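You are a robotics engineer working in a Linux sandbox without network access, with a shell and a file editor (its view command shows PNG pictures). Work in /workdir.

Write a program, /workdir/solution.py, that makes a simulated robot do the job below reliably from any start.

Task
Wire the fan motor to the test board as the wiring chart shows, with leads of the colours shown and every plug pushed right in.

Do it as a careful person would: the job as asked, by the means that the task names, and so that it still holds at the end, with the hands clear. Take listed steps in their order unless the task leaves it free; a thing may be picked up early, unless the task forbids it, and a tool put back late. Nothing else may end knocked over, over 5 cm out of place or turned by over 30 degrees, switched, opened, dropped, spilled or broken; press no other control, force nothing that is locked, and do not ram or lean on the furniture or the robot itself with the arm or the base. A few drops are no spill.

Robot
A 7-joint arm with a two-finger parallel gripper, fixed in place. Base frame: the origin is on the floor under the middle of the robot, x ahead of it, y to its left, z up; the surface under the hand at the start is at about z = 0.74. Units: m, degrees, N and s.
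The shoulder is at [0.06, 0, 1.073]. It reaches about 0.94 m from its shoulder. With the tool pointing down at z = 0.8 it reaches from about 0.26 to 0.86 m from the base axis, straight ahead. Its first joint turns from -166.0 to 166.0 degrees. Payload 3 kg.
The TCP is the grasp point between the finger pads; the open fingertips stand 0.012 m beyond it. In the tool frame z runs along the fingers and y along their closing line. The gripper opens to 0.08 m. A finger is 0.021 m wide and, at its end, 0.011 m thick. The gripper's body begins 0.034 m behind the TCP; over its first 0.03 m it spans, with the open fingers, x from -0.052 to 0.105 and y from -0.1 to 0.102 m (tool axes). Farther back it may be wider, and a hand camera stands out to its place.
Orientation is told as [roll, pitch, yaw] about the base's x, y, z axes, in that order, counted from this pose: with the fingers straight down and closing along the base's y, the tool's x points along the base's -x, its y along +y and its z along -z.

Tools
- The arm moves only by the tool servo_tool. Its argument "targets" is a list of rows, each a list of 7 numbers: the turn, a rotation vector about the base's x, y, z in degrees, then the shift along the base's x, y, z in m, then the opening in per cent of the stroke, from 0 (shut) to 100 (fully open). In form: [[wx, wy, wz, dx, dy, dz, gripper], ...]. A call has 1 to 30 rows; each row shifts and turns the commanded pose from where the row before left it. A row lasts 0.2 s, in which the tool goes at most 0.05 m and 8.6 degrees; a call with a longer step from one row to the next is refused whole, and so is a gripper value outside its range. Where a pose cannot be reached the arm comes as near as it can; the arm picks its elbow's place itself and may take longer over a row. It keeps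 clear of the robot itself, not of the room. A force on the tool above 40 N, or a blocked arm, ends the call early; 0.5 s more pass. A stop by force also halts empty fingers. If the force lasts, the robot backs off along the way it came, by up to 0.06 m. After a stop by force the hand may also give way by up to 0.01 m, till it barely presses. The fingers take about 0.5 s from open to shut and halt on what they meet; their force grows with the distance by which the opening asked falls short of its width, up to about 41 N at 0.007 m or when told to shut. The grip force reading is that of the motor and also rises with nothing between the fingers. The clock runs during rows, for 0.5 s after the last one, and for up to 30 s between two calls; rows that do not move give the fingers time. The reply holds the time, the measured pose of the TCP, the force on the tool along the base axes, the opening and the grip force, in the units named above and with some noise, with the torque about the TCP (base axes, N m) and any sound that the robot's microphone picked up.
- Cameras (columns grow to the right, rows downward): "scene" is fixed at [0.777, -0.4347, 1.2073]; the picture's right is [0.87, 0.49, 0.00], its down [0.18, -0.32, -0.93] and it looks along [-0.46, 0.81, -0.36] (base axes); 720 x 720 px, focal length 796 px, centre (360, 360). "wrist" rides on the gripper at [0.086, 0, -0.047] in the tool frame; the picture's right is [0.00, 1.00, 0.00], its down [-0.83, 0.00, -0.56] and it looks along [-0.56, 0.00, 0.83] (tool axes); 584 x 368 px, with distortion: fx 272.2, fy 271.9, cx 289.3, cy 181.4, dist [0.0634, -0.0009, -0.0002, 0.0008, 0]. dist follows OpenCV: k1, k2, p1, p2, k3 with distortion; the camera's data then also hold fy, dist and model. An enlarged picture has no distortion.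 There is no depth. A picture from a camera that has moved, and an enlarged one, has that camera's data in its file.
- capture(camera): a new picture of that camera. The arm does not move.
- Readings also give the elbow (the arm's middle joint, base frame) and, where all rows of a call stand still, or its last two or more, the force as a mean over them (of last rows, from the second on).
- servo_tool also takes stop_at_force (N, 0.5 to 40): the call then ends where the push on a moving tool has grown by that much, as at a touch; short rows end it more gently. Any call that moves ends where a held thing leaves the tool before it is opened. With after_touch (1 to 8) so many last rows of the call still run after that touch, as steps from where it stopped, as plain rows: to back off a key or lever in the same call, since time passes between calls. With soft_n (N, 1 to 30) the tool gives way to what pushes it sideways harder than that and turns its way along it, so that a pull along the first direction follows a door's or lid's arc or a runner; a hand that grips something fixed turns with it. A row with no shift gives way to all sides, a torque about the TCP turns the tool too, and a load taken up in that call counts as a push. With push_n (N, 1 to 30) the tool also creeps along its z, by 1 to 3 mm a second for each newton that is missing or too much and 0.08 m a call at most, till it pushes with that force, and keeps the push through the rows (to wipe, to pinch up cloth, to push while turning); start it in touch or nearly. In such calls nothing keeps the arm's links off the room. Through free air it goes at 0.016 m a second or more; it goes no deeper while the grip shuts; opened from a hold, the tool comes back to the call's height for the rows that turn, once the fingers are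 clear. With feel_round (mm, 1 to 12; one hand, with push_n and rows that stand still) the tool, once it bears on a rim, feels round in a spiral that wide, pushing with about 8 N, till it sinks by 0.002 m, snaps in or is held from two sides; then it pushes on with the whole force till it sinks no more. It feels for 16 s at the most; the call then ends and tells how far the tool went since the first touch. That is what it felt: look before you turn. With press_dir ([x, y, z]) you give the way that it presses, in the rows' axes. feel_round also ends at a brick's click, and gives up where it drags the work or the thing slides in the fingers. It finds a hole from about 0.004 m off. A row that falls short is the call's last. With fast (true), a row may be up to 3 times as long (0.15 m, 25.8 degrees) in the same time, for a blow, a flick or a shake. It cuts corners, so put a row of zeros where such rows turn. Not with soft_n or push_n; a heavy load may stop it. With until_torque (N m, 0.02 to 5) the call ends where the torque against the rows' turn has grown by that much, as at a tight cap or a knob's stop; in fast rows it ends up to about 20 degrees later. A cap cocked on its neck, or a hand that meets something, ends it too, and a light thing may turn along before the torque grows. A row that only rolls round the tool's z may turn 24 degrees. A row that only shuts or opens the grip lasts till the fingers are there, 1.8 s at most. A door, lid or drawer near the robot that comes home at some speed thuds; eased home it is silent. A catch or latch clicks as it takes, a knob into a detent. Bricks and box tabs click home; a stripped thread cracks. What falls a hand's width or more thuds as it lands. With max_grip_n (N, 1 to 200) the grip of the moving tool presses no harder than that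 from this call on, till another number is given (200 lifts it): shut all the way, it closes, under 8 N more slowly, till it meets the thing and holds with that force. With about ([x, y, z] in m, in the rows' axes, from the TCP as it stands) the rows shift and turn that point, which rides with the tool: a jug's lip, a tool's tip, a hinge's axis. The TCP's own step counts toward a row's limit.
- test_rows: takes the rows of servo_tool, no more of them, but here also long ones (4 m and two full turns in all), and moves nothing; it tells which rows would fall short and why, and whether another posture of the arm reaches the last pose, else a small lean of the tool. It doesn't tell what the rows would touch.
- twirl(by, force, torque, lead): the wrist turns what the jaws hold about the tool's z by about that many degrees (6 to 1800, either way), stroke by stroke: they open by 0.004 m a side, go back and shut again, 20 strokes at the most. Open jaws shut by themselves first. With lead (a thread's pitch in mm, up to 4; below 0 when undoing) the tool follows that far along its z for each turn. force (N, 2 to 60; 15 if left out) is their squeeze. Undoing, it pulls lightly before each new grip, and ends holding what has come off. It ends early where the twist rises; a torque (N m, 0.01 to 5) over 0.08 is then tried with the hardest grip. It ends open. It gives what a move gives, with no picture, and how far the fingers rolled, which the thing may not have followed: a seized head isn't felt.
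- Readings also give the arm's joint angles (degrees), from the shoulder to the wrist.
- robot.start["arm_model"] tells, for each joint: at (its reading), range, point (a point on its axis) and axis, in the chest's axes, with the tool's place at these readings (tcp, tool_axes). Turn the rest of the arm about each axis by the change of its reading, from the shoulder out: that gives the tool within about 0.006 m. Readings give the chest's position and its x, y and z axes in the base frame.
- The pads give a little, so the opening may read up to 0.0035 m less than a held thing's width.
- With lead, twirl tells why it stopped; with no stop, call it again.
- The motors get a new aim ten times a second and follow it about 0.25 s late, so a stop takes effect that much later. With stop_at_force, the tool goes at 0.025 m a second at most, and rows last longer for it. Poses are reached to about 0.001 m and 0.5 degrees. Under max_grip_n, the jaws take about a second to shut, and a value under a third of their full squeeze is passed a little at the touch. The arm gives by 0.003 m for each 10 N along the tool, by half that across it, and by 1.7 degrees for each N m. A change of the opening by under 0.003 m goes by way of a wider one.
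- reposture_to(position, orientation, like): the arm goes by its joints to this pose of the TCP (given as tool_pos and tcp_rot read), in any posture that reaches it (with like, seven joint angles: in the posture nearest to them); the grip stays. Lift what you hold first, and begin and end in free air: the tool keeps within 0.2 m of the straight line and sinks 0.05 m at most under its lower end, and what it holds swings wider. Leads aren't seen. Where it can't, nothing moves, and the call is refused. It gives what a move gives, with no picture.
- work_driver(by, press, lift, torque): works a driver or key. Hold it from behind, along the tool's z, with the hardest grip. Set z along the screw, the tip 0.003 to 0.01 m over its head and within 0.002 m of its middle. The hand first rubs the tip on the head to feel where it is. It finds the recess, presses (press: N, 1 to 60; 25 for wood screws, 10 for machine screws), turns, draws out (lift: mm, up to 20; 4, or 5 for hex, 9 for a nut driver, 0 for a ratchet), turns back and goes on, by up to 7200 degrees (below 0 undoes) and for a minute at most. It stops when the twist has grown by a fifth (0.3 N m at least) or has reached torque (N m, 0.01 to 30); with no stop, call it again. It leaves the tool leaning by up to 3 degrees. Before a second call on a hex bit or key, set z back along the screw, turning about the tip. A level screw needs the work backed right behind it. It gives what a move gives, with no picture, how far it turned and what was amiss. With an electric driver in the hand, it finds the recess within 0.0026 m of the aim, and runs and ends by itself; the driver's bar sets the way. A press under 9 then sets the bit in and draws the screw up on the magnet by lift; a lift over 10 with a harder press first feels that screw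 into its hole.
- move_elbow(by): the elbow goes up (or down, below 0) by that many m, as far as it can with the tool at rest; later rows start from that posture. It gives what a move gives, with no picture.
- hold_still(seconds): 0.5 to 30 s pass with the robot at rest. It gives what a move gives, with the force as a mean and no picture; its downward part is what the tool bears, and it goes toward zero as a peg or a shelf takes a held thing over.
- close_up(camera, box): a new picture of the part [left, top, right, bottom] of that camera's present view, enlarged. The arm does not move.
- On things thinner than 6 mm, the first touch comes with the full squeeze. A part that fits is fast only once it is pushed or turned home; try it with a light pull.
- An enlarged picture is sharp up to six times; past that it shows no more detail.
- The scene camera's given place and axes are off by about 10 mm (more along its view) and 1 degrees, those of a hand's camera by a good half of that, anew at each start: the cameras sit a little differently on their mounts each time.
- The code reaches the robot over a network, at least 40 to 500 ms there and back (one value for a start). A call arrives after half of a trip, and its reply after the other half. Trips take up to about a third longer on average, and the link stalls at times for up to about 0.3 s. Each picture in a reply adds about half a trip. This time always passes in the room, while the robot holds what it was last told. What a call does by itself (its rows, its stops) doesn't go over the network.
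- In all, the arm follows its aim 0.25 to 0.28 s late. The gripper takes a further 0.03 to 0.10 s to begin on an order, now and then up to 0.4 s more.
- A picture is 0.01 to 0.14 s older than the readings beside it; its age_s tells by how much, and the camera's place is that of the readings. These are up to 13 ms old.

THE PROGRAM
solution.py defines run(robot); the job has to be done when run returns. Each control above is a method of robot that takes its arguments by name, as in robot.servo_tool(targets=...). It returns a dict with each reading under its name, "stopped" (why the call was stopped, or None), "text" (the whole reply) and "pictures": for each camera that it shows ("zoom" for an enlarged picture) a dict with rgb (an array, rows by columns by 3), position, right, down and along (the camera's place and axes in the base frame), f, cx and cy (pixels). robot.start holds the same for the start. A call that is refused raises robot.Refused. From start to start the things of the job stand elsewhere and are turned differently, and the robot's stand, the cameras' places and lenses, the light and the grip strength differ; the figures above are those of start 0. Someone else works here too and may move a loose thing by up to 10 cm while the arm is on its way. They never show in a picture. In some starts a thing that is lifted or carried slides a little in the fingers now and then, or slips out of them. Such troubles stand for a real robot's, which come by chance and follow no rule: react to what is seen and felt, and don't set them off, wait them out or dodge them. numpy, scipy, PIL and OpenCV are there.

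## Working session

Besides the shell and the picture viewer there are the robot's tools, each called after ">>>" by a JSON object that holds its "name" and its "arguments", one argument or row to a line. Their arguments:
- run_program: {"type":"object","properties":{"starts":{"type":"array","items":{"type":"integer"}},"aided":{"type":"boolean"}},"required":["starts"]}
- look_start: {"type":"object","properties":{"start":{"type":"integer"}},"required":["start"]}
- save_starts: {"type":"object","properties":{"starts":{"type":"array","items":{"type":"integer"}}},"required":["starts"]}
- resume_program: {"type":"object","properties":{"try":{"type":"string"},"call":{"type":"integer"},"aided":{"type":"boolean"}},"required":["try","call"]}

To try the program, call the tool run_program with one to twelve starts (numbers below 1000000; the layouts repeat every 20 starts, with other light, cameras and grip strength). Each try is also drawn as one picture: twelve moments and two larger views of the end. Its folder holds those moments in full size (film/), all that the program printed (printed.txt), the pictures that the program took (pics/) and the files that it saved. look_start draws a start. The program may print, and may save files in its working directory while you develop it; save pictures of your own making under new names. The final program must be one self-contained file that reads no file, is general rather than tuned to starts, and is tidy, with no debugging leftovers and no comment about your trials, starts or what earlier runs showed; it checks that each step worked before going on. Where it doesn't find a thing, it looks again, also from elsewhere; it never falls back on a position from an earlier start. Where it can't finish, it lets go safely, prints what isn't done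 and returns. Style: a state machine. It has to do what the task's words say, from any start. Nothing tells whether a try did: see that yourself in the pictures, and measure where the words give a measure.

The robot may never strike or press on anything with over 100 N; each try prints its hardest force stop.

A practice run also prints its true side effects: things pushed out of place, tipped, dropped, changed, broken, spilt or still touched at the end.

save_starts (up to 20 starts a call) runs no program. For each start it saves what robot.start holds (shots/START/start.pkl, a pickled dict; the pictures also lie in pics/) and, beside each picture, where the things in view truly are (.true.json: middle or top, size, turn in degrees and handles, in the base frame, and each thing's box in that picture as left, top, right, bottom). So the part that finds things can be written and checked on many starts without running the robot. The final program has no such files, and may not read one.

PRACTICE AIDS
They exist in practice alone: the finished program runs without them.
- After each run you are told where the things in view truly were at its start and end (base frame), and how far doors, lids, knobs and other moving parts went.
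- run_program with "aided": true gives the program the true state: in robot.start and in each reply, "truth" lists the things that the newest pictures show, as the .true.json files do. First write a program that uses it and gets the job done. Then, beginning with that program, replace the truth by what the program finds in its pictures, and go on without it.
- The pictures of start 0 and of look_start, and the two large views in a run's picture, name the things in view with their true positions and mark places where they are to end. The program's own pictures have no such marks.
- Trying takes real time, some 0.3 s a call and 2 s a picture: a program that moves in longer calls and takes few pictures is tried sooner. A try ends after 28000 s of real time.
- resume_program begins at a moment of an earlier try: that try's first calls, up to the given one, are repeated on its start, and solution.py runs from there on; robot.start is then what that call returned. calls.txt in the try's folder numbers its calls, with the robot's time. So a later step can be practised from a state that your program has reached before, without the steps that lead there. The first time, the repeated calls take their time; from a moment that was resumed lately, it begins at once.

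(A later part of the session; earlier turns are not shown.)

```bash
cd /workdir; cat src/10_base.py src/70_job.py
```

```text
"""Wire the fan motor to the test board with the test leads, as the wiring chart shows."""
import collections
import copy
import functools
import itertools

import cv2
import numpy as np
from scipy import ndimage
from scipy.optimize import least_squares
from scipy.spatial.transform import Rotation

# Sizes of the equipment, in metres.
BENCH_Z = 0.74
SOCKET_PITCH = 0.037
SOCKET_HEIGHT = 0.045
DISC_WIDTH = 0.0143
BOARD_HEIGHT = 0.080
BOX_SOCKETS = (10, 4)
CHART_LEAN = 20.0
PLUG_RADIUS = 0.006
PIN_LENGTH = 0.018
BODY_LENGTH = 0.026
TAIL_LENGTH = 0.038
CABLE_RADIUS = 0.002
CABLE_LENGTH = 0.424
CABLE_STEP = 0.008
HANGING = 0.49
COLOURS = ("red", "yellow", "black")

# The hand.
STROKE = 0.08
FINGER_TIP = 0.012
FINGER_HALF = 0.0105
FINGER_THICK = 0.011
GRIP_BACK = 0.0155
CAMERA_AT = np.array([0.0864, 0.0, -0.0473])
FRAME = (0, 0, 584, 368)
TOOL_DOWN = np.diag([-1.0, 1.0, -1.0])
UP = np.array([0.0, 0.0, 1.0])


class Trouble(Exception):
    """A step did not work; the text says which."""


def unit(v):
    return v / np.linalg.norm(v)


def heading(degrees):
    a = np.radians(degrees)
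    return np.array([np.cos(a), np.sin(a), 0.0])


def bearing(v):
    return np.degrees(np.arctan2(v[1], v[0]))


def ramp(values, low, high):
    return np.clip((values - low) / (high - low), 0.0, 1.0)


def wrap(degrees):
    return (degrees + 180.0) % 360.0 - 180.0


def attitude(yaw, pitch=0.0, roll=0.0):
    """Tool axes for a hand that faces along yaw; below zero, pitch leans the hand back."""
    return Rotation.from_euler("xyz", [roll, pitch, yaw], degrees=True).as_matrix() @ TOOL_DOWN


def moved(pose, shift):
    return pose[0] + shift, pose[1]


def turn_between(start, end):
    return Rotation.from_matrix(end[1] @ start[1].T).as_rotvec(degrees=True)


def between(start, end, share):
    turn = Rotation.from_rotvec(share * turn_between(start, end), degrees=True)
    return start[0] + share * (end[0] - start[0]), turn.as_matrix() @ start[1]


class Frame:
    """Axes on the bench: x into the face of the board, y to the left, z up from the bench top."""

    def __init__(self, origin=(0.0, 0.0, BENCH_Z), yaw=0.0):
        self.origin = np.array(origin, float)
        self.axes = Rotation.from_euler("z", yaw, degrees=True).as_matrix()

    def pose(self, position, axes):
        return self.axes.T @ (np.asarray(position) - self.origin), self.axes.T @ axes


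class Arm:
    """Moves the hand to poses in a frame, and keeps the last readings."""

    def __init__(self, robot):
        self.robot = robot
        self.frame = Frame()
        self.reply = robot.start
        self.gap = STROKE
        self.heard = ""
        self.aim = self.pose

    def use_frame(self, frame):
        old = self.frame
        self.aim = frame.pose(old.origin + old.axes @ self.aim[0], old.axes @ self.aim[1])
        self.frame = frame

    @property
    def pose(self):
        roll, pitch, yaw = self.reply["tcp_rot"]
        return self.frame.pose(self.reply["tool_pos"], attitude(yaw, pitch, roll))

    @property
    def force(self):
        return self.frame.axes.T @ self.reply.get("mean force", self.reply["force"])

    @property
    def opening(self):
        return self.reply["opening"]

    def row(self, start, end):
        turn, shift = turn_between(start, end), end[0] - start[0]
        percent = np.clip(100.0 * self.gap / STROKE, 0.0, 100.0)
        return np.r_[self.frame.axes @ turn, self.frame.axes @ shift, percent].tolist()

    def move(self, *poses, gap=None, step=0.045, rest=0, **options):
        """Go through the poses in straight lines. False if the hand was stopped or fell short."""
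        self.gap = self.gap if gap is None else gap
        way = [self.aim]
        for start, end in zip([self.aim, *poses], poses):
            count = int(max(np.linalg.norm(end[0] - start[0]) / step, np.linalg.norm(turn_between(start, end)) / 8.4))
            way += [between(start, end, share) for share in np.linspace(0, 1, count + 2)[1:]]
        way += way[-1:] * (rest if poses else max(rest, 1))
        for first in range(0, len(way) - 1, 30):
            part = way[first:first + 31]
            self.reply = self.robot.servo_tool(targets=list(map(self.row, part, part[1:])), **options)
            self.heard += str(self.reply.get("heard", ""))
            self.aim = part[-1]
            if self.reply["stopped"]:
                self.aim = self.aim_after_stop(part[0], part[-1])
                return False
            if np.linalg.norm(self.pose[0] - self.aim[0]) > 0.007 or np.abs(turn_between(self.pose, self.aim)).max() > 3:
                self.aim = self.pose
                return False
        return True

    def glide(self, pose):
        """Speed up and slow down over the time of one swing of a hanging lead, so that it is not set swinging."""
        count = int(np.linalg.norm(pose[0] - self.aim[0]) / 0.03) + 1
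        shares = np.convolve(np.ones(count), [0.5, 1, 1, 1, 1, 1, 1, 0.5]).cumsum()
        return self.move(*[between(self.aim, pose, share) for share in shares / shares[-1]])

    def creep(self, pose, force, step=0.005):
        """Go slowly to a pose, past touches that give way. False if something holds the hand back."""
        stops = []
        while not self.move(pose, step=step, stop_at_force=force) and self.reply["stopped"]:
            stops.append(np.linalg.norm(self.pose[0] - pose[0]))
            if len(stops) > 5 or (len(stops) > 1 and stops[-2] - stops[-1] < 0.002):
                return False
        return True

    def allowing_lag(self, pose):
        """The aim that brings the hand to this position if it lags as it does now."""
        return moved(self.aim, pose[0] - self.pose[0])

    def feel_round(self, direction):
        """Press along a direction and feel round for a hole."""
        self.reply = self.robot.servo_tool(targets=[[0.0] * 7] * 3, push_n=12, feel_round=7,
                                           press_dir=(self.frame.axes @ direction).tolist())
        self.heard += str(self.reply.get("heard", ""))
        self.aim = self.pose

    def aim_after_stop(self, start, end):
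        position, axes = self.pose
        if "row's line" in self.reply["stopped"] and np.allclose(start[1], end[1], atol=1e-3):
            along = unit(end[0] - start[0] + 1e-12)
            return start[0] + along * ((position - start[0]) @ along), end[1]
        return position, axes


class View:
    """An undistorted picture of the hand's camera, with the camera's corrected pose."""

    def __init__(self, picture, frame, mount, hand=None, gap=STROKE):
        self.rgb = picture["rgb"]
        self.hand, self.gap = hand, gap
        self.f = picture["f"]
        self.centre = np.array([picture["cx"], picture["cy"]]) - 0.5
        left, _, right = np.linalg.svd(np.array([picture["right"], picture["down"], picture["along"]]).T)
        self.given = frame.pose(picture["position"], left @ right)
        self.set_mount(mount)

    def set_mount(self, mount):
        position, axes = self.given
        self.position = position + axes @ mount[:3]
        self.axes = axes @ Rotation.from_rotvec(mount[3:6]).as_matrix()

    def depth(self, points):
        return (points - self.position) @ self.axes[:, 2]

    def project(self, points):
        q = (points - self.position) @ self.axes
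        return self.centre + self.f * q[..., :2] / np.maximum(q[..., 2:], 1e-4)

    def rays(self, pixels):
        xy = (np.asarray(pixels, float) - self.centre) / self.f
        return np.concatenate([xy, np.ones_like(xy[..., :1])], -1) @ self.axes.T

    def on_level(self, pixels, height):
        rays = self.rays(pixels)
        return self.position + rays * (height - self.position[2]) / np.minimum(rays[..., 2:], -1e-3)

    def ground(self):
        """Where each pixel's ray meets the bench."""
        return self.on_level(np.mgrid[:self.rgb.shape[1], :self.rgb.shape[0]].T, 0.0)

    def homography(self, corner, across, down):
        """From the cells (column, row) of a flat grid to pixels."""
        lens = np.array([[self.f, 0, self.centre[0]], [0, self.f, self.centre[1]], [0, 0, 1]])
        return lens @ self.axes.T @ np.column_stack([across, down, corner - self.position])

    def clear(self):
        """One where the fingers do not hide the room."""
        mask = np.ones(self.rgb.shape[:2], np.float32)
        for side in (1, -1):
            corners = np.array([[x, side * (self.gap / 2 + y), z] for x in (-0.011, 0.011)
                                for y, z in ((-0.002, 0.013), (0.013, 0.013), (0.0, -0.034), (0.033, -0.034))])
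            pixels = self.project(self.hand[0] + corners @ self.hand[1].T)
            cv2.fillConvexPoly(mask, cv2.convexHull(pixels.astype(np.int32)), 0)
        return mask

    def against_bench(self):
        """The picture divided by the colour of the bench round each pixel, and that colour's brightness."""
        rgb = cv2.GaussianBlur(self.rgb.astype(np.float32), (0, 0), 0.6) + 4
        shade = rgb / rgb.mean(2, keepdims=True)
        usual = shade[self.ground()[..., 0] < 0][::7]
        for _ in range(3):
            tint = np.median(usual, axis=0)
            off = np.abs(usual - tint).max(1)
            usual = usual[off <= np.percentile(off, 70)]
        plain = (np.abs(shade - tint).max(2) < 0.07) * self.clear + 1e-4
        sums = cv2.resize(np.dstack([rgb * plain[..., None], plain]), None, None, 0.25, 0.25, cv2.INTER_AREA)
        sums = cv2.resize(cv2.GaussianBlur(sums, (0, 0), 0.005 * self.f / self.position[2]), plain.shape[::-1])
        return rgb * sums[..., 3:] / sums[..., :3], sums[..., 1] / sums[..., 3]

    def shine(self):
        """How much each pixel looks like part of a thin bright streak, as on a plug's pin."""
        white = self.against_bench[0].min(2)
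        streaks = cv2.morphologyEx(white, cv2.MORPH_TOPHAT, np.ones((7, 7)))
        return ramp(np.minimum(streaks, white - 0.95), 0.06, 0.25).astype(np.float32) * self.clear

    def paint(self):
        """For each pixel: how red, yellow and black it is against the bench, and how much it counts."""
        (r, g, b), light = np.moveaxis(self.against_bench[0], 2, 0), self.against_bench[1]
        glare = 1 + ramp(g * light, 130, 250)
        red = ramp(glare * (r - g - np.maximum(g - b, 0)) / r, 0.19, 0.45)
        yellow = ramp(glare * (g - b - 0.7 * np.abs(r - g)) / g, 0.16, 0.38)
        hue = np.minimum(*[cv2.GaussianBlur(np.log(c / g), (0, 0), 0.9) for c in (r, b)])
        black = ramp(hue - 0.04 * np.clip(np.log(np.maximum(r, g)), -1.0, 0.3), 0.016, 0.04)
        black *= 1 - np.maximum.reduce([ramp(r / g, 1.15, 1.3), yellow, self.shine])
        counts = np.maximum.reduce([1 - self.shine, red, yellow])
        return np.dstack([red, yellow, black, counts]).astype(np.float32) * self.clear[..., None]

    def sample(self, layer, points):
        pixels = self.project(points.reshape(-1, 3)).astype(np.float32)
        values = cv2.remap(layer, np.resize(pixels, (len(pixels) // 256 + 1, 256, 2)), None, cv2.INTER_LINEAR)
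        return values.reshape(-1, *layer.shape[2:])[:len(pixels)].reshape(points.shape[:-1] + layer.shape[2:])

    def paint_at(self, points):
        return self.sample(self.paint, points)

    def without(self, plugs):
        """The same view, in which the pixels of these plugs do not count."""
        view = copy.copy(self)
        view.paint = self.paint.copy()
        for plug in plugs:
            if self.depth(plug.middle) > 0.03:
                corners = self.project(plug.hull()).astype(np.float32)
                cv2.fillConvexPoly(view.paint, np.round(cv2.convexHull(corners)).astype(np.int32), 0)
        return view


class Eye:
    """The hand's camera, with the error of its mount once that is measured."""

    def __init__(self, arm):
        self.arm = arm
        self.mount = np.zeros(6)

    def look(self, box=FRAME):
        reply = self.arm.robot.close_up(camera="wrist", box=[int(b) for b in box])
        return View(reply["pictures"]["zoom"], self.arm.frame, self.mount, self.arm.pose, self.arm.opening)


def pose_for_camera(place, axes):
    return np.asarray(place) - axes @ CAMERA_AT, axes


# ---------------------------------------------------------------- the job

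class Job:
    """A state machine: each state is a method that returns the next one, or raises Trouble."""

    MOST_SETBACKS = 30

    def __init__(self, robot):
        self.arm = Arm(robot)
        self.eye = Eye(self.arm)
        self.sockets, self.wires, self.standing, self.views = {}, [], np.zeros((0, 3)), []
        self.seated, self.free_ends, self.loose, self.tried = {}, {}, [], []
        self.wire = self.socket = self.plug = self.grip = self.held = self.laid = None
        self.fallback, self.setbacks = self.find_board, 0

    def run(self):
        state = self.find_board
        while state:
            try:
                state = state()
            except (Trouble, self.arm.robot.Refused) as trouble:
                print(f"Setback: {trouble}.")
                self.setbacks += 1
                state = self.recover if self.setbacks <= self.MOST_SETBACKS + 1 else self.report

    # ---- getting to know the place

    def find_board(self):
        self.sockets = measure_board(self.arm, self.eye)
        return self.read_chart

    def read_chart(self):
        """Read the chart from one place after another, till two readings agree."""
        self.fallback, readings = self.read_chart, []
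        for x, y in itertools.product((-0.24, -0.30), (-0.18, -0.25, -0.11)):
            wires = read_wires(self.look_from(x, y, 0.36, -50, (92, 50, 492, 300) if x > -0.27 else FRAME))
            if wires and wires in readings:
                self.wires = wires
                return self.find_neighbours
            readings.append(wires)
        raise Trouble("the chart could not be read")

    def find_neighbours(self):
        self.fallback = self.survey
        for y in (0.01, -0.60):
            pair = [self.look_from(-0.21, y + aside, 0.26, 12) for aside in (0.0, 0.05)]
            self.standing = np.vstack([self.standing, standing_points(*pair)])
        return self.survey

    def survey(self):
        """See that the seated plugs are still in, and find the loose ones; look again if one is missing."""
        self.views = []
        for sweep in range(2):
            self.views += self.look_along_bench(self.setbacks + sweep)
            self.check_seated()
            wanted = collections.Counter(wire.colour for wire in self.wires for n in wire.ends if n not in self.seated)
            found = find_plugs(self.views, self.seated.values(), self.loose)
            missing = wanted - collections.Counter(plug.colour for plug in found if plug.score > 0.5)
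            if not missing:
                break
        strangers = [plug for plug in self.loose if plug not in self.free_ends.values()]
        self.loose = [plug for colour, count in wanted.items()
                      for plug in [plug for plug in found if plug.colour == colour][:count]]
        for socket, expected in self.free_ends.items():
            plugs = [plug for plug in self.loose if plug.colour == expected.colour]
            plugs = [plug for plug in plugs if plug not in self.free_ends.values()]
            self.free_ends[socket] = other_end(self.views, self.seated[self.partner(socket)], expected, plugs,
                                               strangers, not missing[expected.colour]) or expected
        return self.choose if wanted else self.withdraw

    # ---- taking hold

    def choose(self):
        """Pick the next plug, its wire and the grip. A lead that is begun comes first."""
        moves = [(0.0, plug, self.wire_at(socket)) for socket, plug in self.free_ends.items() if plug in self.loose]
        begun = {plug.colour for plug in self.free_ends.values()}
        leads = likely_leads([plug for plug in self.loose if plug not in self.free_ends.values()])
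        wires = [wire for wire in self.wires if not set(wire.ends) & set(self.seated)]
        moves += [(10.0 + cost + 3 * ramp(-plug.score, -0.6, -0.3), plug, wire)
                  for cost, plug, wire in rank_moves(leads, wires, self.sockets) if plug.colour not in begun]
        views = [view.without([*self.loose, *self.seated.values()]) for view in self.views]

        @functools.cache
        def grip_for(plug):
            relief, best = self.relief(plug), Grip(np.inf, *[None] * 4)
            for hold in holds(plug, self.views):
                hold = hold._replace(cost=hold.cost + 1.6 * self.tries_at(hold))
                if hold.cost < best.cost:
                    grip = plan_grip(hold, relief, cable_points(views, hold.point, 0.056))
                    best = grip if grip and grip.cost < best.cost else best
            return best

        least = np.inf
        for cost, plug, wire in sorted(moves, key=lambda move: move[0]):
            if cost < least and cost + grip_for(plug).cost < least:
                least, self.plug, self.wire, self.grip = cost + grip_for(plug).cost, plug, wire, grip_for(plug)
        if least == np.inf:
            raise Trouble("no plug that is still wanted was seen within reach")
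        return self.approach

    def approach(self):
        """Stand over the plug and see that it is still there."""
        hold, entry = self.grip.hold, self.grip.entry
        self.tried.append(hold.point)
        self.arm.move(moved(entry, max(0.105 - entry[0][2], 0.04) * UP), gap=STROKE, rest=2)
        if np.linalg.norm((self.arm.pose[0] - entry[0])[:2]) > 0.012:
            raise Trouble("the hand did not get over the plug")
        if self.plug.is_gone([self.eye.look()], -0.024, -0.002):
            raise Trouble("the plug is no longer where it was")
        return self.reach

    def reach(self):
        """Come down between the cables with the fingers shut, open them over the hold, and go down round it."""
        arm, grip = self.arm, self.grip
        arm.move(moved(grip.entry, max(0.078 - grip.entry[0][2], 0.015) * UP), gap=0.0, rest=2)
        arm.creep(arm.allowing_lag(grip.entry), 5.0)
        if arm.pose[0][2] > grip.entry[0][2] + 0.005:
            raise Trouble("the fingers did not get down between the cables")
        over = moved(grip.pose, (grip.entry[0][2] - grip.pose[0][2]) * UP)
        if np.linalg.norm((over[0] - arm.pose[0])[:2]) > 0.003:
            arm.creep(arm.allowing_lag(over), 6.0)
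        arm.move(gap=grip.gap, rest=1)
        for _ in range(2):
            error = (over[0] - arm.pose[0]) * (1, 1, 0)
            if np.linalg.norm(error) > 0.0012:
                arm.move(moved(arm.aim, 0.7 * error.clip(-0.005, 0.005)), rest=1)
        arm.creep(arm.allowing_lag(grip.pose), 4.0, step=0.0022)
        if arm.pose[0][2] > pose_over(grip.hold.point, grip.pose[1], max(grip.hold.point[2] - 0.0005, 0.004))[0][2]:
            raise Trouble("the fingers did not get down round the lead")
        return self.take

    def take(self):
        """Close the fingers, and note how the plug lies in them."""
        arm = self.arm
        if arm.force[2] > 2.0:
            arm.move(moved(arm.aim, 0.0003 * (arm.force[2] - 1.0) * UP), rest=1)
        arm.move(gap=0.0, rest=2)
        if self.grip.hold.purpose == "draw clear":
            return self.draw_clear
        if not self.holding():
            arm.move(gap=self.grip.gap, rest=1)
            raise Trouble("the fingers closed on no plug")
        position, axes = arm.pose
        middle, axis = (self.plug.middle - position) @ axes * (1, 0, 1), unit(self.plug.axis @ axes * (1, 0, 1))
        self.held = Plug(self.plug.colour, middle + axis * BODY_LENGTH / 2, axis)
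        if self.grip.hold.purpose == "turn round":
            return self.put_down
        return self.carry if set(self.wire.ends) & set(self.seated) else self.lift

    def draw_clear(self):
        """Draw a plug by its cable away from its neighbours, the board and the things at the sides."""
        arm, point = self.arm, self.grip.hold.point
        goal = point + 0.05 * unit((point - self.plug.middle) * (1, 1, 0))
        shift = np.clip(goal, (-0.31, -0.53, 0.0), (-0.10, 0.0, 1.0)) - point
        lifted = moved(arm.aim, 0.004 * UP)
        arm.move(lifted)
        arm.creep(moved(lifted, shift + max(0.05 - np.linalg.norm(shift), 0.0) * 2 * UP), 4.0)
        arm.move(gap=self.grip.gap, rest=1)
        return self.survey

    # ---- bringing a plug to its socket

    def lift(self):
        """Draw the whole lead up till it hangs free of the others. The pin dips, so that cables slide off it."""
        (x, y, _), axes = self.arm.aim
        x, yaw = min(x, -0.10), bearing(-axes[:, 0])
        self.tow(moved(self.arm.aim, 0.02 * UP), (np.array([x, y, 0.12]), attitude(yaw, 28)),
                 (np.array([x, y, 0.32]), attitude(yaw / 2, 28)), (np.array([x, y, HANGING + 0.04]), attitude(0, -12)))
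        return self.lay

    def lay(self):
        """Lower the hanging lead so that its other plug lies down on a clear spot, pointing at the board."""
        arm, views = self.arm, []
        middle = np.mean([self.sockets[n][0][1] for n in self.wire.ends])
        for aside in np.array([0.05, -0.05]) * np.sign(arm.aim[0][1] - middle):
            arm.glide((np.array([-0.19, middle + aside, HANGING + 0.06]), attitude(0, 10)))
            views.append(self.eye.look((132, 0, 452, 200)))
        self.check_hold()
        self.socket, self.laid = landing(views, self.wire, self.sockets)
        print("# land", self.socket, (self.laid.middle * 1000).round(), round(bearing(self.laid.axis)), round(landing.dbg, 2))
        touch = self.laid.at(PIN_LENGTH) * (1, 1, 0) + (0.042, 0.0, HANGING), attitude(0, -6)
        arm.glide(moved(touch, 0.05 * UP))
        over = self.pose_for_nose(-PIN_LENGTH - 0.013, 0.028)
        far = moved(touch, -0.15 * self.laid.axis - 0.14 * UP)
        arm.move(touch, far, between(far, over, 0.75), step=0.02)
        self.tow(over)
        return self.insert

    def carry(self):
        """Bring a lead's second plug over to its socket: the farther, the higher, to keep the cable off the others."""
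        (x, y, _), axes = self.arm.aim
        self.socket = min(set(self.wire.ends) - set(self.seated))
        over = self.pose_for_nose(-PIN_LENGTH - 0.013, 0.028)
        height = over[0][2] + min(0.02 + 0.5 * abs(over[0][1] - y), 0.13)
        self.tow(moved(self.arm.aim, 0.02 * UP), (np.array([min(x, -0.10), y, height]), axes),
                 (np.array([min(x, -0.10), over[0][1], height]), over[1]), over)
        return self.insert

    def insert(self):
        """Set the pin before its socket and push it in gently. If it meets the rim, feel for the hole."""
        arm = self.arm
        for depth in (-0.013, -0.006):
            arm.creep(self.pose_for_nose(depth - PIN_LENGTH), 6.0)
            self.check_hold()
        if np.linalg.norm(arm.pose[0] - self.pose_for_nose(-0.006 - PIN_LENGTH)[0]) > 0.008:
            raise Trouble(f"the plug did not get to socket {self.socket}")
        arm.heard = ""
        arm.move(arm.allowing_lag(self.pose_for_nose(0.003)), step=0.005, stop_at_force=7.0)
        self.check_hold()
        print("depth", self.depth())
        if self.depth() < -0.011:
            arm.feel_round(self.inward())
            print("depth", self.depth(), "F")
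        return self.push_home

    def push_home(self):
        """Push till the plug snaps home. Failing that, feel round once more, then take it farther back."""
        arm = self.arm
        for remedy in (self.feel_again, self.grip_farther_back, None):
            self.check_hold()
            arm.move(arm.pose, rest=1)
            arm.move(moved(arm.aim, 0.02 * self.inward()), step=0.002, stop_at_force=21.0)
            print("depth", self.depth(), arm.heard)
            if "snap" in arm.heard:
                return self.release
            if remedy:
                remedy()
        raise Trouble(f"the plug did not go home in socket {self.socket}")

    def feel_again(self):
        self.arm.move(self.arm.pose, rest=1)
        self.arm.feel_round(self.inward())

    def grip_farther_back(self):
        if self.depth() > -0.011:
            self.arm.move(self.arm.pose, rest=1)
            self.arm.move(gap=0.02, rest=1)
            self.arm.move(moved(self.arm.aim, -0.006 * self.inward()), rest=1)
            self.arm.move(gap=0.0, rest=2)

    def release(self):
        arm = self.arm
        self.seated[self.socket], self.held = Plug(self.plug.colour, self.sockets[self.socket][0], self.inward()), None
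        if not self.free_ends.pop(self.socket, None):
            self.free_ends[self.partner(self.socket)] = self.laid
        self.loose.remove(self.plug)
        arm.move(arm.pose, step=0.003, rest=2)
        arm.move(gap=0.022, rest=1)
        arm.move(moved(arm.aim, (-0.004, 0, 0.0)), moved(arm.aim, (-0.012, 0, 0.05)))
        return self.survey

    # ---- mending and ending

    def recover(self):
        if self.held and self.arm.opening > 0.0008:
            return self.put_down
        self.held = None
        return self.fallback if self.setbacks <= self.MOST_SETBACKS else self.withdraw

    def put_down(self):
        """Lay the held plug on a free part of the bench, pointing at the board as far as the wrist allows."""
        arm = self.arm
        if arm.pose[0][0] > -0.045:
            arm.move(moved(arm.pose, (-0.047 - arm.pose[0][0], 0, 0)), step=0.005, stop_at_force=25.0)
        position, axes = arm.pose
        yaw = np.clip(bearing(-axes[:, 0]) - bearing(axes @ self.held.axis), -85, 85)
        axes = attitude(yaw, np.clip(-np.degrees(np.arctan2(self.held.axis[2], abs(self.held.axis[0]))), -16, 16))
        clutter = cable_points(self.views, np.array([-0.135, position[1], 0.0]), 0.11)
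        place = free_place(pose_over(position * (1, 1, 0), axes, 0.002), clutter, self.relief(self.plug))
        height = np.clip(position[2], 0.07, 0.12)
        for pose in (moved(arm.aim, (height - position[2]) * UP), moved(place, (height - place[0][2]) * UP), place):
            arm.creep(pose, 4.0)
        arm.move(gap=0.024, rest=1)
        for socket, plug in self.free_ends.items():
            if plug is self.plug:
                self.free_ends[socket] = Plug(plug.colour, arm.pose[0] + axes @ self.held.nose, axes @ self.held.axis)
        self.held = None
        return self.recover

    def withdraw(self):
        self.rise(0.22)
        return self.report

    def report(self):
        if not self.wires:
            print("Not done: no lead is plugged in, since the board or the chart could not be made out.")
        for colour, ends in self.wires:
            if not set(ends) <= set(self.seated):
                print(f"Not done: the {colour} lead from socket {ends[0]} to socket {ends[1]}.")

    # ---- small steps and measures

    def rise(self, height):
        if self.arm.aim[0][2] < height:
            self.arm.move(moved(self.arm.aim, (height - self.arm.aim[0][2]) * UP))

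    def look_from(self, x, y, height, pitch, box=FRAME):
        self.rise(0.11)
        self.arm.move(pose_for_camera((x, y, height), attitude(0, pitch)), gap=STROKE, rest=3)
        return self.eye.look(box)

    def look_along_bench(self, variant):
        """Views from a zigzag of places over the leads; the next variant takes the opposite corners."""
        stations = [((-0.16, y, 0.26, 14), (-0.28, y, 0.27, 19))[(k + variant) % 2]
                    for k, y in enumerate(np.linspace(-0.60, 0.06, 7))]
        views = [self.look_from(*station) for station in stations[::1 if self.arm.pose[0][1] < -0.27 else -1]]
        discount_tape(views)
        return views

    def check_seated(self):
        for socket, plug in list(self.seated.items()):
            if plug.is_gone(self.views, -0.036, -0.012):
                print(f"The plug has come out of socket {socket}.")
                del self.seated[socket]
                if not self.free_ends.pop(self.partner(socket), None):
                    self.free_ends[socket] = plug

    def tow(self, *poses):
        for pose in poses:
            free = self.arm.creep(pose, 4.0, step=0.015)
            self.check_hold()
            if not free:
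                raise Trouble("the lead caught on something")

    def wire_at(self, socket):
        return next(wire for wire in self.wires if socket in wire.ends)

    def partner(self, socket):
        return sum(self.wire_at(socket).ends) - socket

    def relief(self, besides):
        return Relief(self.sockets, self.standing, self.seated.values(), set(self.loose) - {besides})

    def tries_at(self, hold):
        return sum(np.linalg.norm(point - hold.point) < 0.008 for point in self.tried)

    def holding(self):
        return 0.009 < self.arm.opening < 0.0128

    def check_hold(self):
        if not self.holding():
            raise Trouble("the plug slipped from the fingers")

    def inward(self):
        return heading(self.sockets[self.socket][1])

    def pose_for_nose(self, depth, raised=0.0):
        """The hand's pose that sets the held plug square to its socket, with its nose this far in."""
        place, yaw = self.sockets[self.socket]
        axes = attitude(yaw, -np.degrees(np.arctan2(self.held.axis[2], -self.held.axis[0])))
        return place + depth * self.inward() + raised * UP - axes @ self.held.nose, axes

    def depth(self):
        position, axes = self.arm.pose
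        return (position + axes @ self.held.nose - self.sockets[self.socket][0]) @ self.inward()


def run(robot):
    Job(robot).run()
```

```bash
cd /workdir; cat src/30_plugs.py src/40_cables.py
```

```text
# ---------------------------------------------------------------- the plugs

class Plug:
    """A plug: nose is the middle of its body's front, and axis points along its pin."""

    def __init__(self, colour, nose, axis, score=1.0):
        self.colour, self.nose, self.axis, self.score = colour, nose, axis, score

    def at(self, along):
        return self.nose + np.multiply.outer(along, self.axis)

    @property
    def middle(self):
        return self.at(-BODY_LENGTH / 2)

    def hull(self):
        """Points that enclose the coloured part, with a margin."""
        side = unit(np.cross(UP, self.axis))
        ring = np.array([c * side + s * np.cross(self.axis, side) for c, s, _ in map(heading, range(0, 360, 45))])
        return np.vstack([self.at(along) + radius * ring for along, radius in
                          ((0.0015, 0.0078), (-BODY_LENGTH - 0.001, 0.0078), (-TAIL_LENGTH, 0.003))])

    def is_gone(self, views, first, last):
        """Whether the views show more of the background than of the plug along a stretch of it."""
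        side = unit(np.cross(UP, self.axis))
        points = self.at(np.linspace(first, last, 10))[:, None] + np.multiply.outer((-0.002, 0.0, 0.002), side)
        paints = np.array([view.paint_at(points) for view in views])
        return bareness(paints).sum() > paints[..., COLOURS.index(self.colour)].sum() + 6

    def apart_from(self, other):
        return np.linalg.norm(self.middle - other.middle)

    def levelled(self):
        """The same plug, set flat on the bench if it is as good as flat."""
        if self.middle[2] > PLUG_RADIUS + 0.0015 or abs(self.axis[2]) > 0.1:
            return self
        axis = heading(bearing(self.axis))
        middle = self.middle * (1, 1, 0) + PLUG_RADIUS * UP
        return Plug(self.colour, middle + axis * BODY_LENGTH / 2, axis, self.score)


def plug_outline(along, aside, slant=0.0):
    """One inside the coloured part of a plug and zero outside, seen at a slant to its axis."""
    bulge = slant * np.sqrt(np.maximum(PLUG_RADIUS ** 2 - aside ** 2, 0.0))
    radius = np.interp(along + bulge, [-TAIL_LENGTH, -BODY_LENGTH - 0.003, -BODY_LENGTH], [0.002, 0.004, 0.0066])
    return ramp(np.minimum(radius - np.abs(aside), bulge + 0.0005 - along), -0.001, 0.001)


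def discount_tape(views):
    """Yellow stripes that are wider than a cable and run right across the bench are tape."""
    across = np.arange(-0.75, 0.2, 0.001)
    paint = sum(view.paint_at(np.dstack(np.meshgrid(np.linspace(-0.3, -0.02, 57), across, 0.0))) for view in views)
    tape = np.percentile(paint[..., 1] / np.maximum(paint[..., 3], 0.5), 40, axis=1) > 0.3
    tape = ndimage.binary_dilation(ndimage.binary_opening(tape, np.ones(8)), np.ones(7))
    for view in views:
        covered = np.interp(view.ground()[..., 1], across, tape, 0, 0) * view.paint[..., 1]
        view.paint -= covered[..., None] * np.float32([0, 1, 0, 0.65])


def bareness(paint):
    return (paint[..., 3] - paint[..., :3].sum(-1)).clip(0)


@functools.cache
def plug_stencils(cell):
    """For each yaw: weights for a plug's colour, with bare bench on its left or its right, and for its pin."""
    offsets = np.dstack([*np.mgrid[-17:18, -17:18][::-1], np.zeros((35, 35))]).reshape(-1, 3) * cell
    yaws, colours, pins = np.repeat(np.arange(0, 360, 12), 2), [], []
    for yaw, side in zip(yaws, itertools.cycle((1, -1))):
        along, aside = offsets @ heading(yaw) - BODY_LENGTH / 2, offsets @ heading(yaw + 90)
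        window = (np.abs(aside) < 0.011) & (along > -0.044) & (along < 0.007)
        inside = plug_outline(along, aside) * window
        outside = (window - inside) * np.where((along > 0) | (along < -0.03), 2.0, 1.0)
        outside *= np.where(side * aside > PLUG_RADIUS, 0.2, 1.0)
        pin = ramp(-np.abs(aside), -0.003, -0.001) * (along > 0.001) * (along < 0.014)
        colours.append((inside / inside.sum() - outside / outside.sum()) / 2)
        pins.append(pin / pin.sum())
    return yaws, np.float32(colours).T, np.float32(pins).T


def plug_guesses(views):
    """Rough poses where the pictures, laid flat at some height, show the outline of a plug."""
    cell, corner, cells = 0.002, np.array([-0.38, -0.72, 0.0]), (196, 450)
    levels = (0.006, 0.014, 0.024, 0.035, 0.046, 0.057)
    yaws, outlines, pins = plug_stencils(cell)

    def laid_flat(layers, level):
        maps = [view.homography(corner + level * UP, heading(0) * cell, heading(90) * cell) for view in views]
        return np.array([cv2.warpPerspective(layer, h, cells, flags=cv2.INTER_LINEAR | cv2.WARP_INVERSE_MAP)
                         for layer, h in zip(layers, maps)])

    def patches(flat):
        padded = np.pad(flat, [(17, 17), (17, 17)] + [(0, 0)] * (flat.ndim - 2))
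        return np.lib.stride_tricks.sliding_window_view(padded, (35, 35), (0, 1))

    scores, turns = np.zeros((2, len(levels), cells[1], cells[0], 3))
    for level, score, turn in zip(levels, scores, turns):
        paints = laid_flat([view.paint for view in views], level)
        shine = laid_flat([view.shine for view in views], level).sum(0)
        seen, bare = paints[..., :3].sum(0), bareness(paints).sum(0)[..., None]
        signed = (seen - bare) / (seen + bare + 0.7)
        thick = np.nonzero(cv2.GaussianBlur(signed, (0, 0), 1.5) > 0.1)
        fits = patches(signed)[thick].reshape(-1, 35 * 35) @ outlines
        fits += 0.5 * patches(shine / (shine + bare[..., 0] + 0.7))[thick[:2]].reshape(-1, 35 * 35) @ pins
        score[thick], turn[thick] = fits.max(1), yaws[fits.argmax(1)]
    peaks = np.argwhere((scores > 0.4) & (scores == ndimage.maximum_filter(scores, (3, 5, 5, 1))))
    for peak in sorted(map(tuple, peaks), key=lambda peak: -scores[peak])[:30]:
        level, row, col, colour = peak
        middle, axis = corner + [col * cell, row * cell, levels[level]], heading(turns[peak])
        yield Plug(COLOURS[colour], middle + axis * BODY_LENGTH / 2, axis, scores[peak])


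def pin_shown(views, plug):
    """How clearly the views show the shine of a plug's pin."""
    side = unit(np.cross(UP, plug.axis))
    points = plug.at(np.linspace(0.003, 0.013, 6))[:, None] + np.linspace(-0.002, 0.002, 5)[:, None] * side
    shine = sum(view.sample(view.shine, points).max(1).sum() for view in views)
    bare = sum(bareness(view.paint_at(points)).min(1).sum() for view in views)
    return shine / (shine + bare + 2.0)


def fit_plug(views, guess):
    """Move a plug till its outline matches in the nearest views; the score says how well."""
    along, aside = np.meshgrid(np.arange(-0.044, 0.009, 0.002), np.linspace(-0.01, 0.01, 17))
    index = COLOURS.index(guess.colour)
    views = [view for view in views if view.sample(view.clear, guess.at(along[0])).mean() > 0.6]
    views = sorted(views, key=lambda view: np.linalg.norm(view.position - guess.middle))[:6]
    if len(views) < 2:
        return Plug(guess.colour, guess.nose, guess.axis, 0.0)

    def posed(values):
        axis = unit(heading(bearing(guess.axis) + values[3]) + np.tan(np.radians(values[4])) * UP)
        return Plug(guess.colour, guess.middle + values[:3] / 1000 + axis * BODY_LENGTH / 2, axis)

    def compare(plug):
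        for view in views:
            ray = unit(plug.middle - view.position)
            side = np.cross(plug.axis, ray)
            paint = view.paint_at(plug.at(along) + aside[..., None] * unit(side))
            others = np.delete(paint[..., :3], index, -1) @ (1.0, index == 2)
            outline = plug_outline(along, aside, abs(plug.axis @ ray) / np.linalg.norm(side))
            yield paint[..., index], outline, np.maximum(paint[..., 3] - others, paint[..., index])

    def misfit(values):
        errors = [seen - outline + (1 - weight) * (0.7 * outline + 0.15)
                  for seen, outline, weight in compare(posed(values))]
        return np.r_[np.ravel(errors), values[4] / 8]

    def slopes(values):
        return np.column_stack([(misfit(values + step) - misfit(values - step)) / (2 * step.sum())
                                for step in np.diag([0.5, 0.5, 0.7, 1.5, 2.0])])

    plug = posed(least_squares(misfit, np.zeros(5), slopes, x_scale=[1, 1, 1, 3, 3], ftol=1e-3, max_nfev=15).x)
    seen, outline, weight = map(np.array, zip(*compare(plug)))

    def filled(part):
        return ((seen + 0.05) * part).sum() / ((weight + 0.1) * part).sum()

    body = [filled((outline > 0.9) & (side * aside > 0.002) & (end * (along + 0.013) > 0) & (along > -0.026))
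            for side in (1, -1) for end in (1, -1)]
    ahead = filled((outline == 0) & (along > 0.002) & (np.abs(np.abs(aside) - 0.004) < 0.0016))
    neck = filled((outline == 0) & (along < -0.032) & (np.abs(aside) < PLUG_RADIUS + 0.001))
    shape = min(*body, filled((outline > 0.9) & (along < -0.03)) + 0.2) - (ahead + neck) / 2
    plug.pin = pin_shown(views, plug); plug.shape = shape
    plug.score = 0.7 * shape + 0.3 * plug.pin
    return plug


def find_plugs(views, seated, before):
    """The loose plugs in the views, beginning where they were before. What one explains cannot count for another."""
    views, plugs = [view.without(seated) for view in views], []
    for guesses, least in ((before, 0.7), (None, 0.65), (None, 0.45), (before, 0.3)):
        for guess in plug_guesses(views) if guesses is None else guesses:
            body = sum(view.paint_at(guess.at(np.linspace(-0.022, -0.004, 7))).mean(0) for view in views)
            if body[COLOURS.index(guess.colour)] > max(0.5, bareness(body)):
                plug = fit_plug(views, guess)
                if plug.score > least and plug.middle[2] > 0.0025:
                    q = plug.levelled(); q.pin = plug.pin; q.shape = plug.shape; q.g = guess.score
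                    plugs.append(q)
                    views = [view.without([plug]) for view in views]
    return sorted(plugs, key=lambda plug: -plug.score)


# ---------------------------------------------------------------- the cables

def cable_points(views, place, reach):
    """The points round a place, and before the board, that every view shows on a cable."""
    low = place * (1, 1, 0) + (-reach, -reach, 0.002)
    high = np.minimum(place + (reach, reach, 0.06), (-0.004, np.inf, np.inf))
    points = np.stack(np.meshgrid(*[np.arange(a, b, 0.002) for a, b in zip(low, high)]), -1).reshape(-1, 3)
    paints = np.array([view.paint_at(points) for view in views])
    total = paints.sum(0)
    bare = (paints[..., 3] - paints[..., :3].max(2)).sum(0)
    return points[(total[:, 3] > 1.8) & (bare < 0.2 * total[:, 3]) & (total[:, :3].max(1) > 0.55 * total[:, 3])]


def follow_cable(views, plug, length):
    """Grow smooth paths from a plug's tail along its colour; after each step yield the paths and their costs."""
    index = COLOURS.index(plug.colour)
    turns = np.radians(list(itertools.product(np.arange(-40, 41, 8), (-20, -8, 0, 8, 20))))
    paths, costs = plug.at(np.array([[CABLE_STEP, 0.0]]) - TAIL_LENGTH), np.zeros(1)
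    for _ in range(round(length / CABLE_STEP)):
        ahead = (paths[:, -1] - paths[:, -2]) / CABLE_STEP
        yaw = np.arctan2(ahead[:, 1:2], ahead[:, :1]) + turns[:, 0]
        rise = np.clip(np.arcsin(ahead[:, 2:].clip(-1, 1)) + turns[:, 1], -1.2, 1.2)
        steps = CABLE_STEP * np.dstack([np.cos(yaw) * np.cos(rise), np.sin(yaw) * np.cos(rise), np.sin(rise)])
        ends = paths[:, -1:] + steps
        paints = np.array([view.paint_at(ends) for view in views])
        total = paints.sum(0)
        bare = (paints[..., 3] - (paints[..., index] + paints[..., :3].max(-1)) / 2).sum(0)
        cost = costs[:, None] + (bare + 0.2) / (total[..., 3] + 0.5) + turns ** 2 @ (0.8, 1.5)
        cost += 2 * ends[..., 2].clip(0) + 0.4 * ramp(-ends[..., 2], 0.0, 0.005) + ramp(ends[..., 0], -0.004, 0.0)
        order = np.argsort(cost, axis=None)[:2500]
        cells = np.round(ends.reshape(-1, 3)[order] / 0.0025) @ (1e6, 1e3, 1) + 1e9 * np.round(np.cos(yaw.flat[order]))
        best = order[np.sort(np.unique(cells, return_index=True)[1])[:160]]
        paths = np.concatenate([paths[best // len(turns)], ends.reshape(-1, 1, 3)[best]], axis=1)
        costs = cost.flat[best]
        yield paths, costs


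def joining_costs(views, plug, others):
    """For each other plug, the cost of the best path of a cable's length that leads into its tail."""
    best = np.full(len(others), np.inf)
    for paths, costs in follow_cable(views, plug, CABLE_LENGTH + 0.04):
        wrong_length = ((paths.shape[1] - 2) * CABLE_STEP - CABLE_LENGTH) / 0.02
        for k, other in enumerate(others):
            off = np.linalg.norm(paths[:, -2:] - other.at(np.array([-CABLE_STEP, 0.0]) - TAIL_LENGTH), axis=2).mean(1)
            best[k] = min(best[k], (costs + (off / 0.004) ** 2).min() + wrong_length ** 2)
    return best


def other_end(views, seated, expected, plugs, strangers, all_seen):
    """Which plug shares a seated plug's cable: by the cable, and by lying newly near where it is expected."""
    if len(plugs) < 2 and all_seen:
        return plugs[0]
    doubts = joining_costs(views, seated, plugs).clip(0, 22)
    other_end.dbg = doubts.round(1)
    for k, plug in enumerate(plugs):
        doubts[k] += 3 * np.log1p(plug.apart_from(expected) / 0.02)
        doubts[k] += 5 * any(plug.apart_from(stranger) < 0.005 for stranger in strangers)
    print("# ends", other_end.dbg, doubts.round(1))
    return plugs[doubts.argmin()] if doubts.min(initial=np.inf) < (np.inf if all_seen else 26) else None
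```

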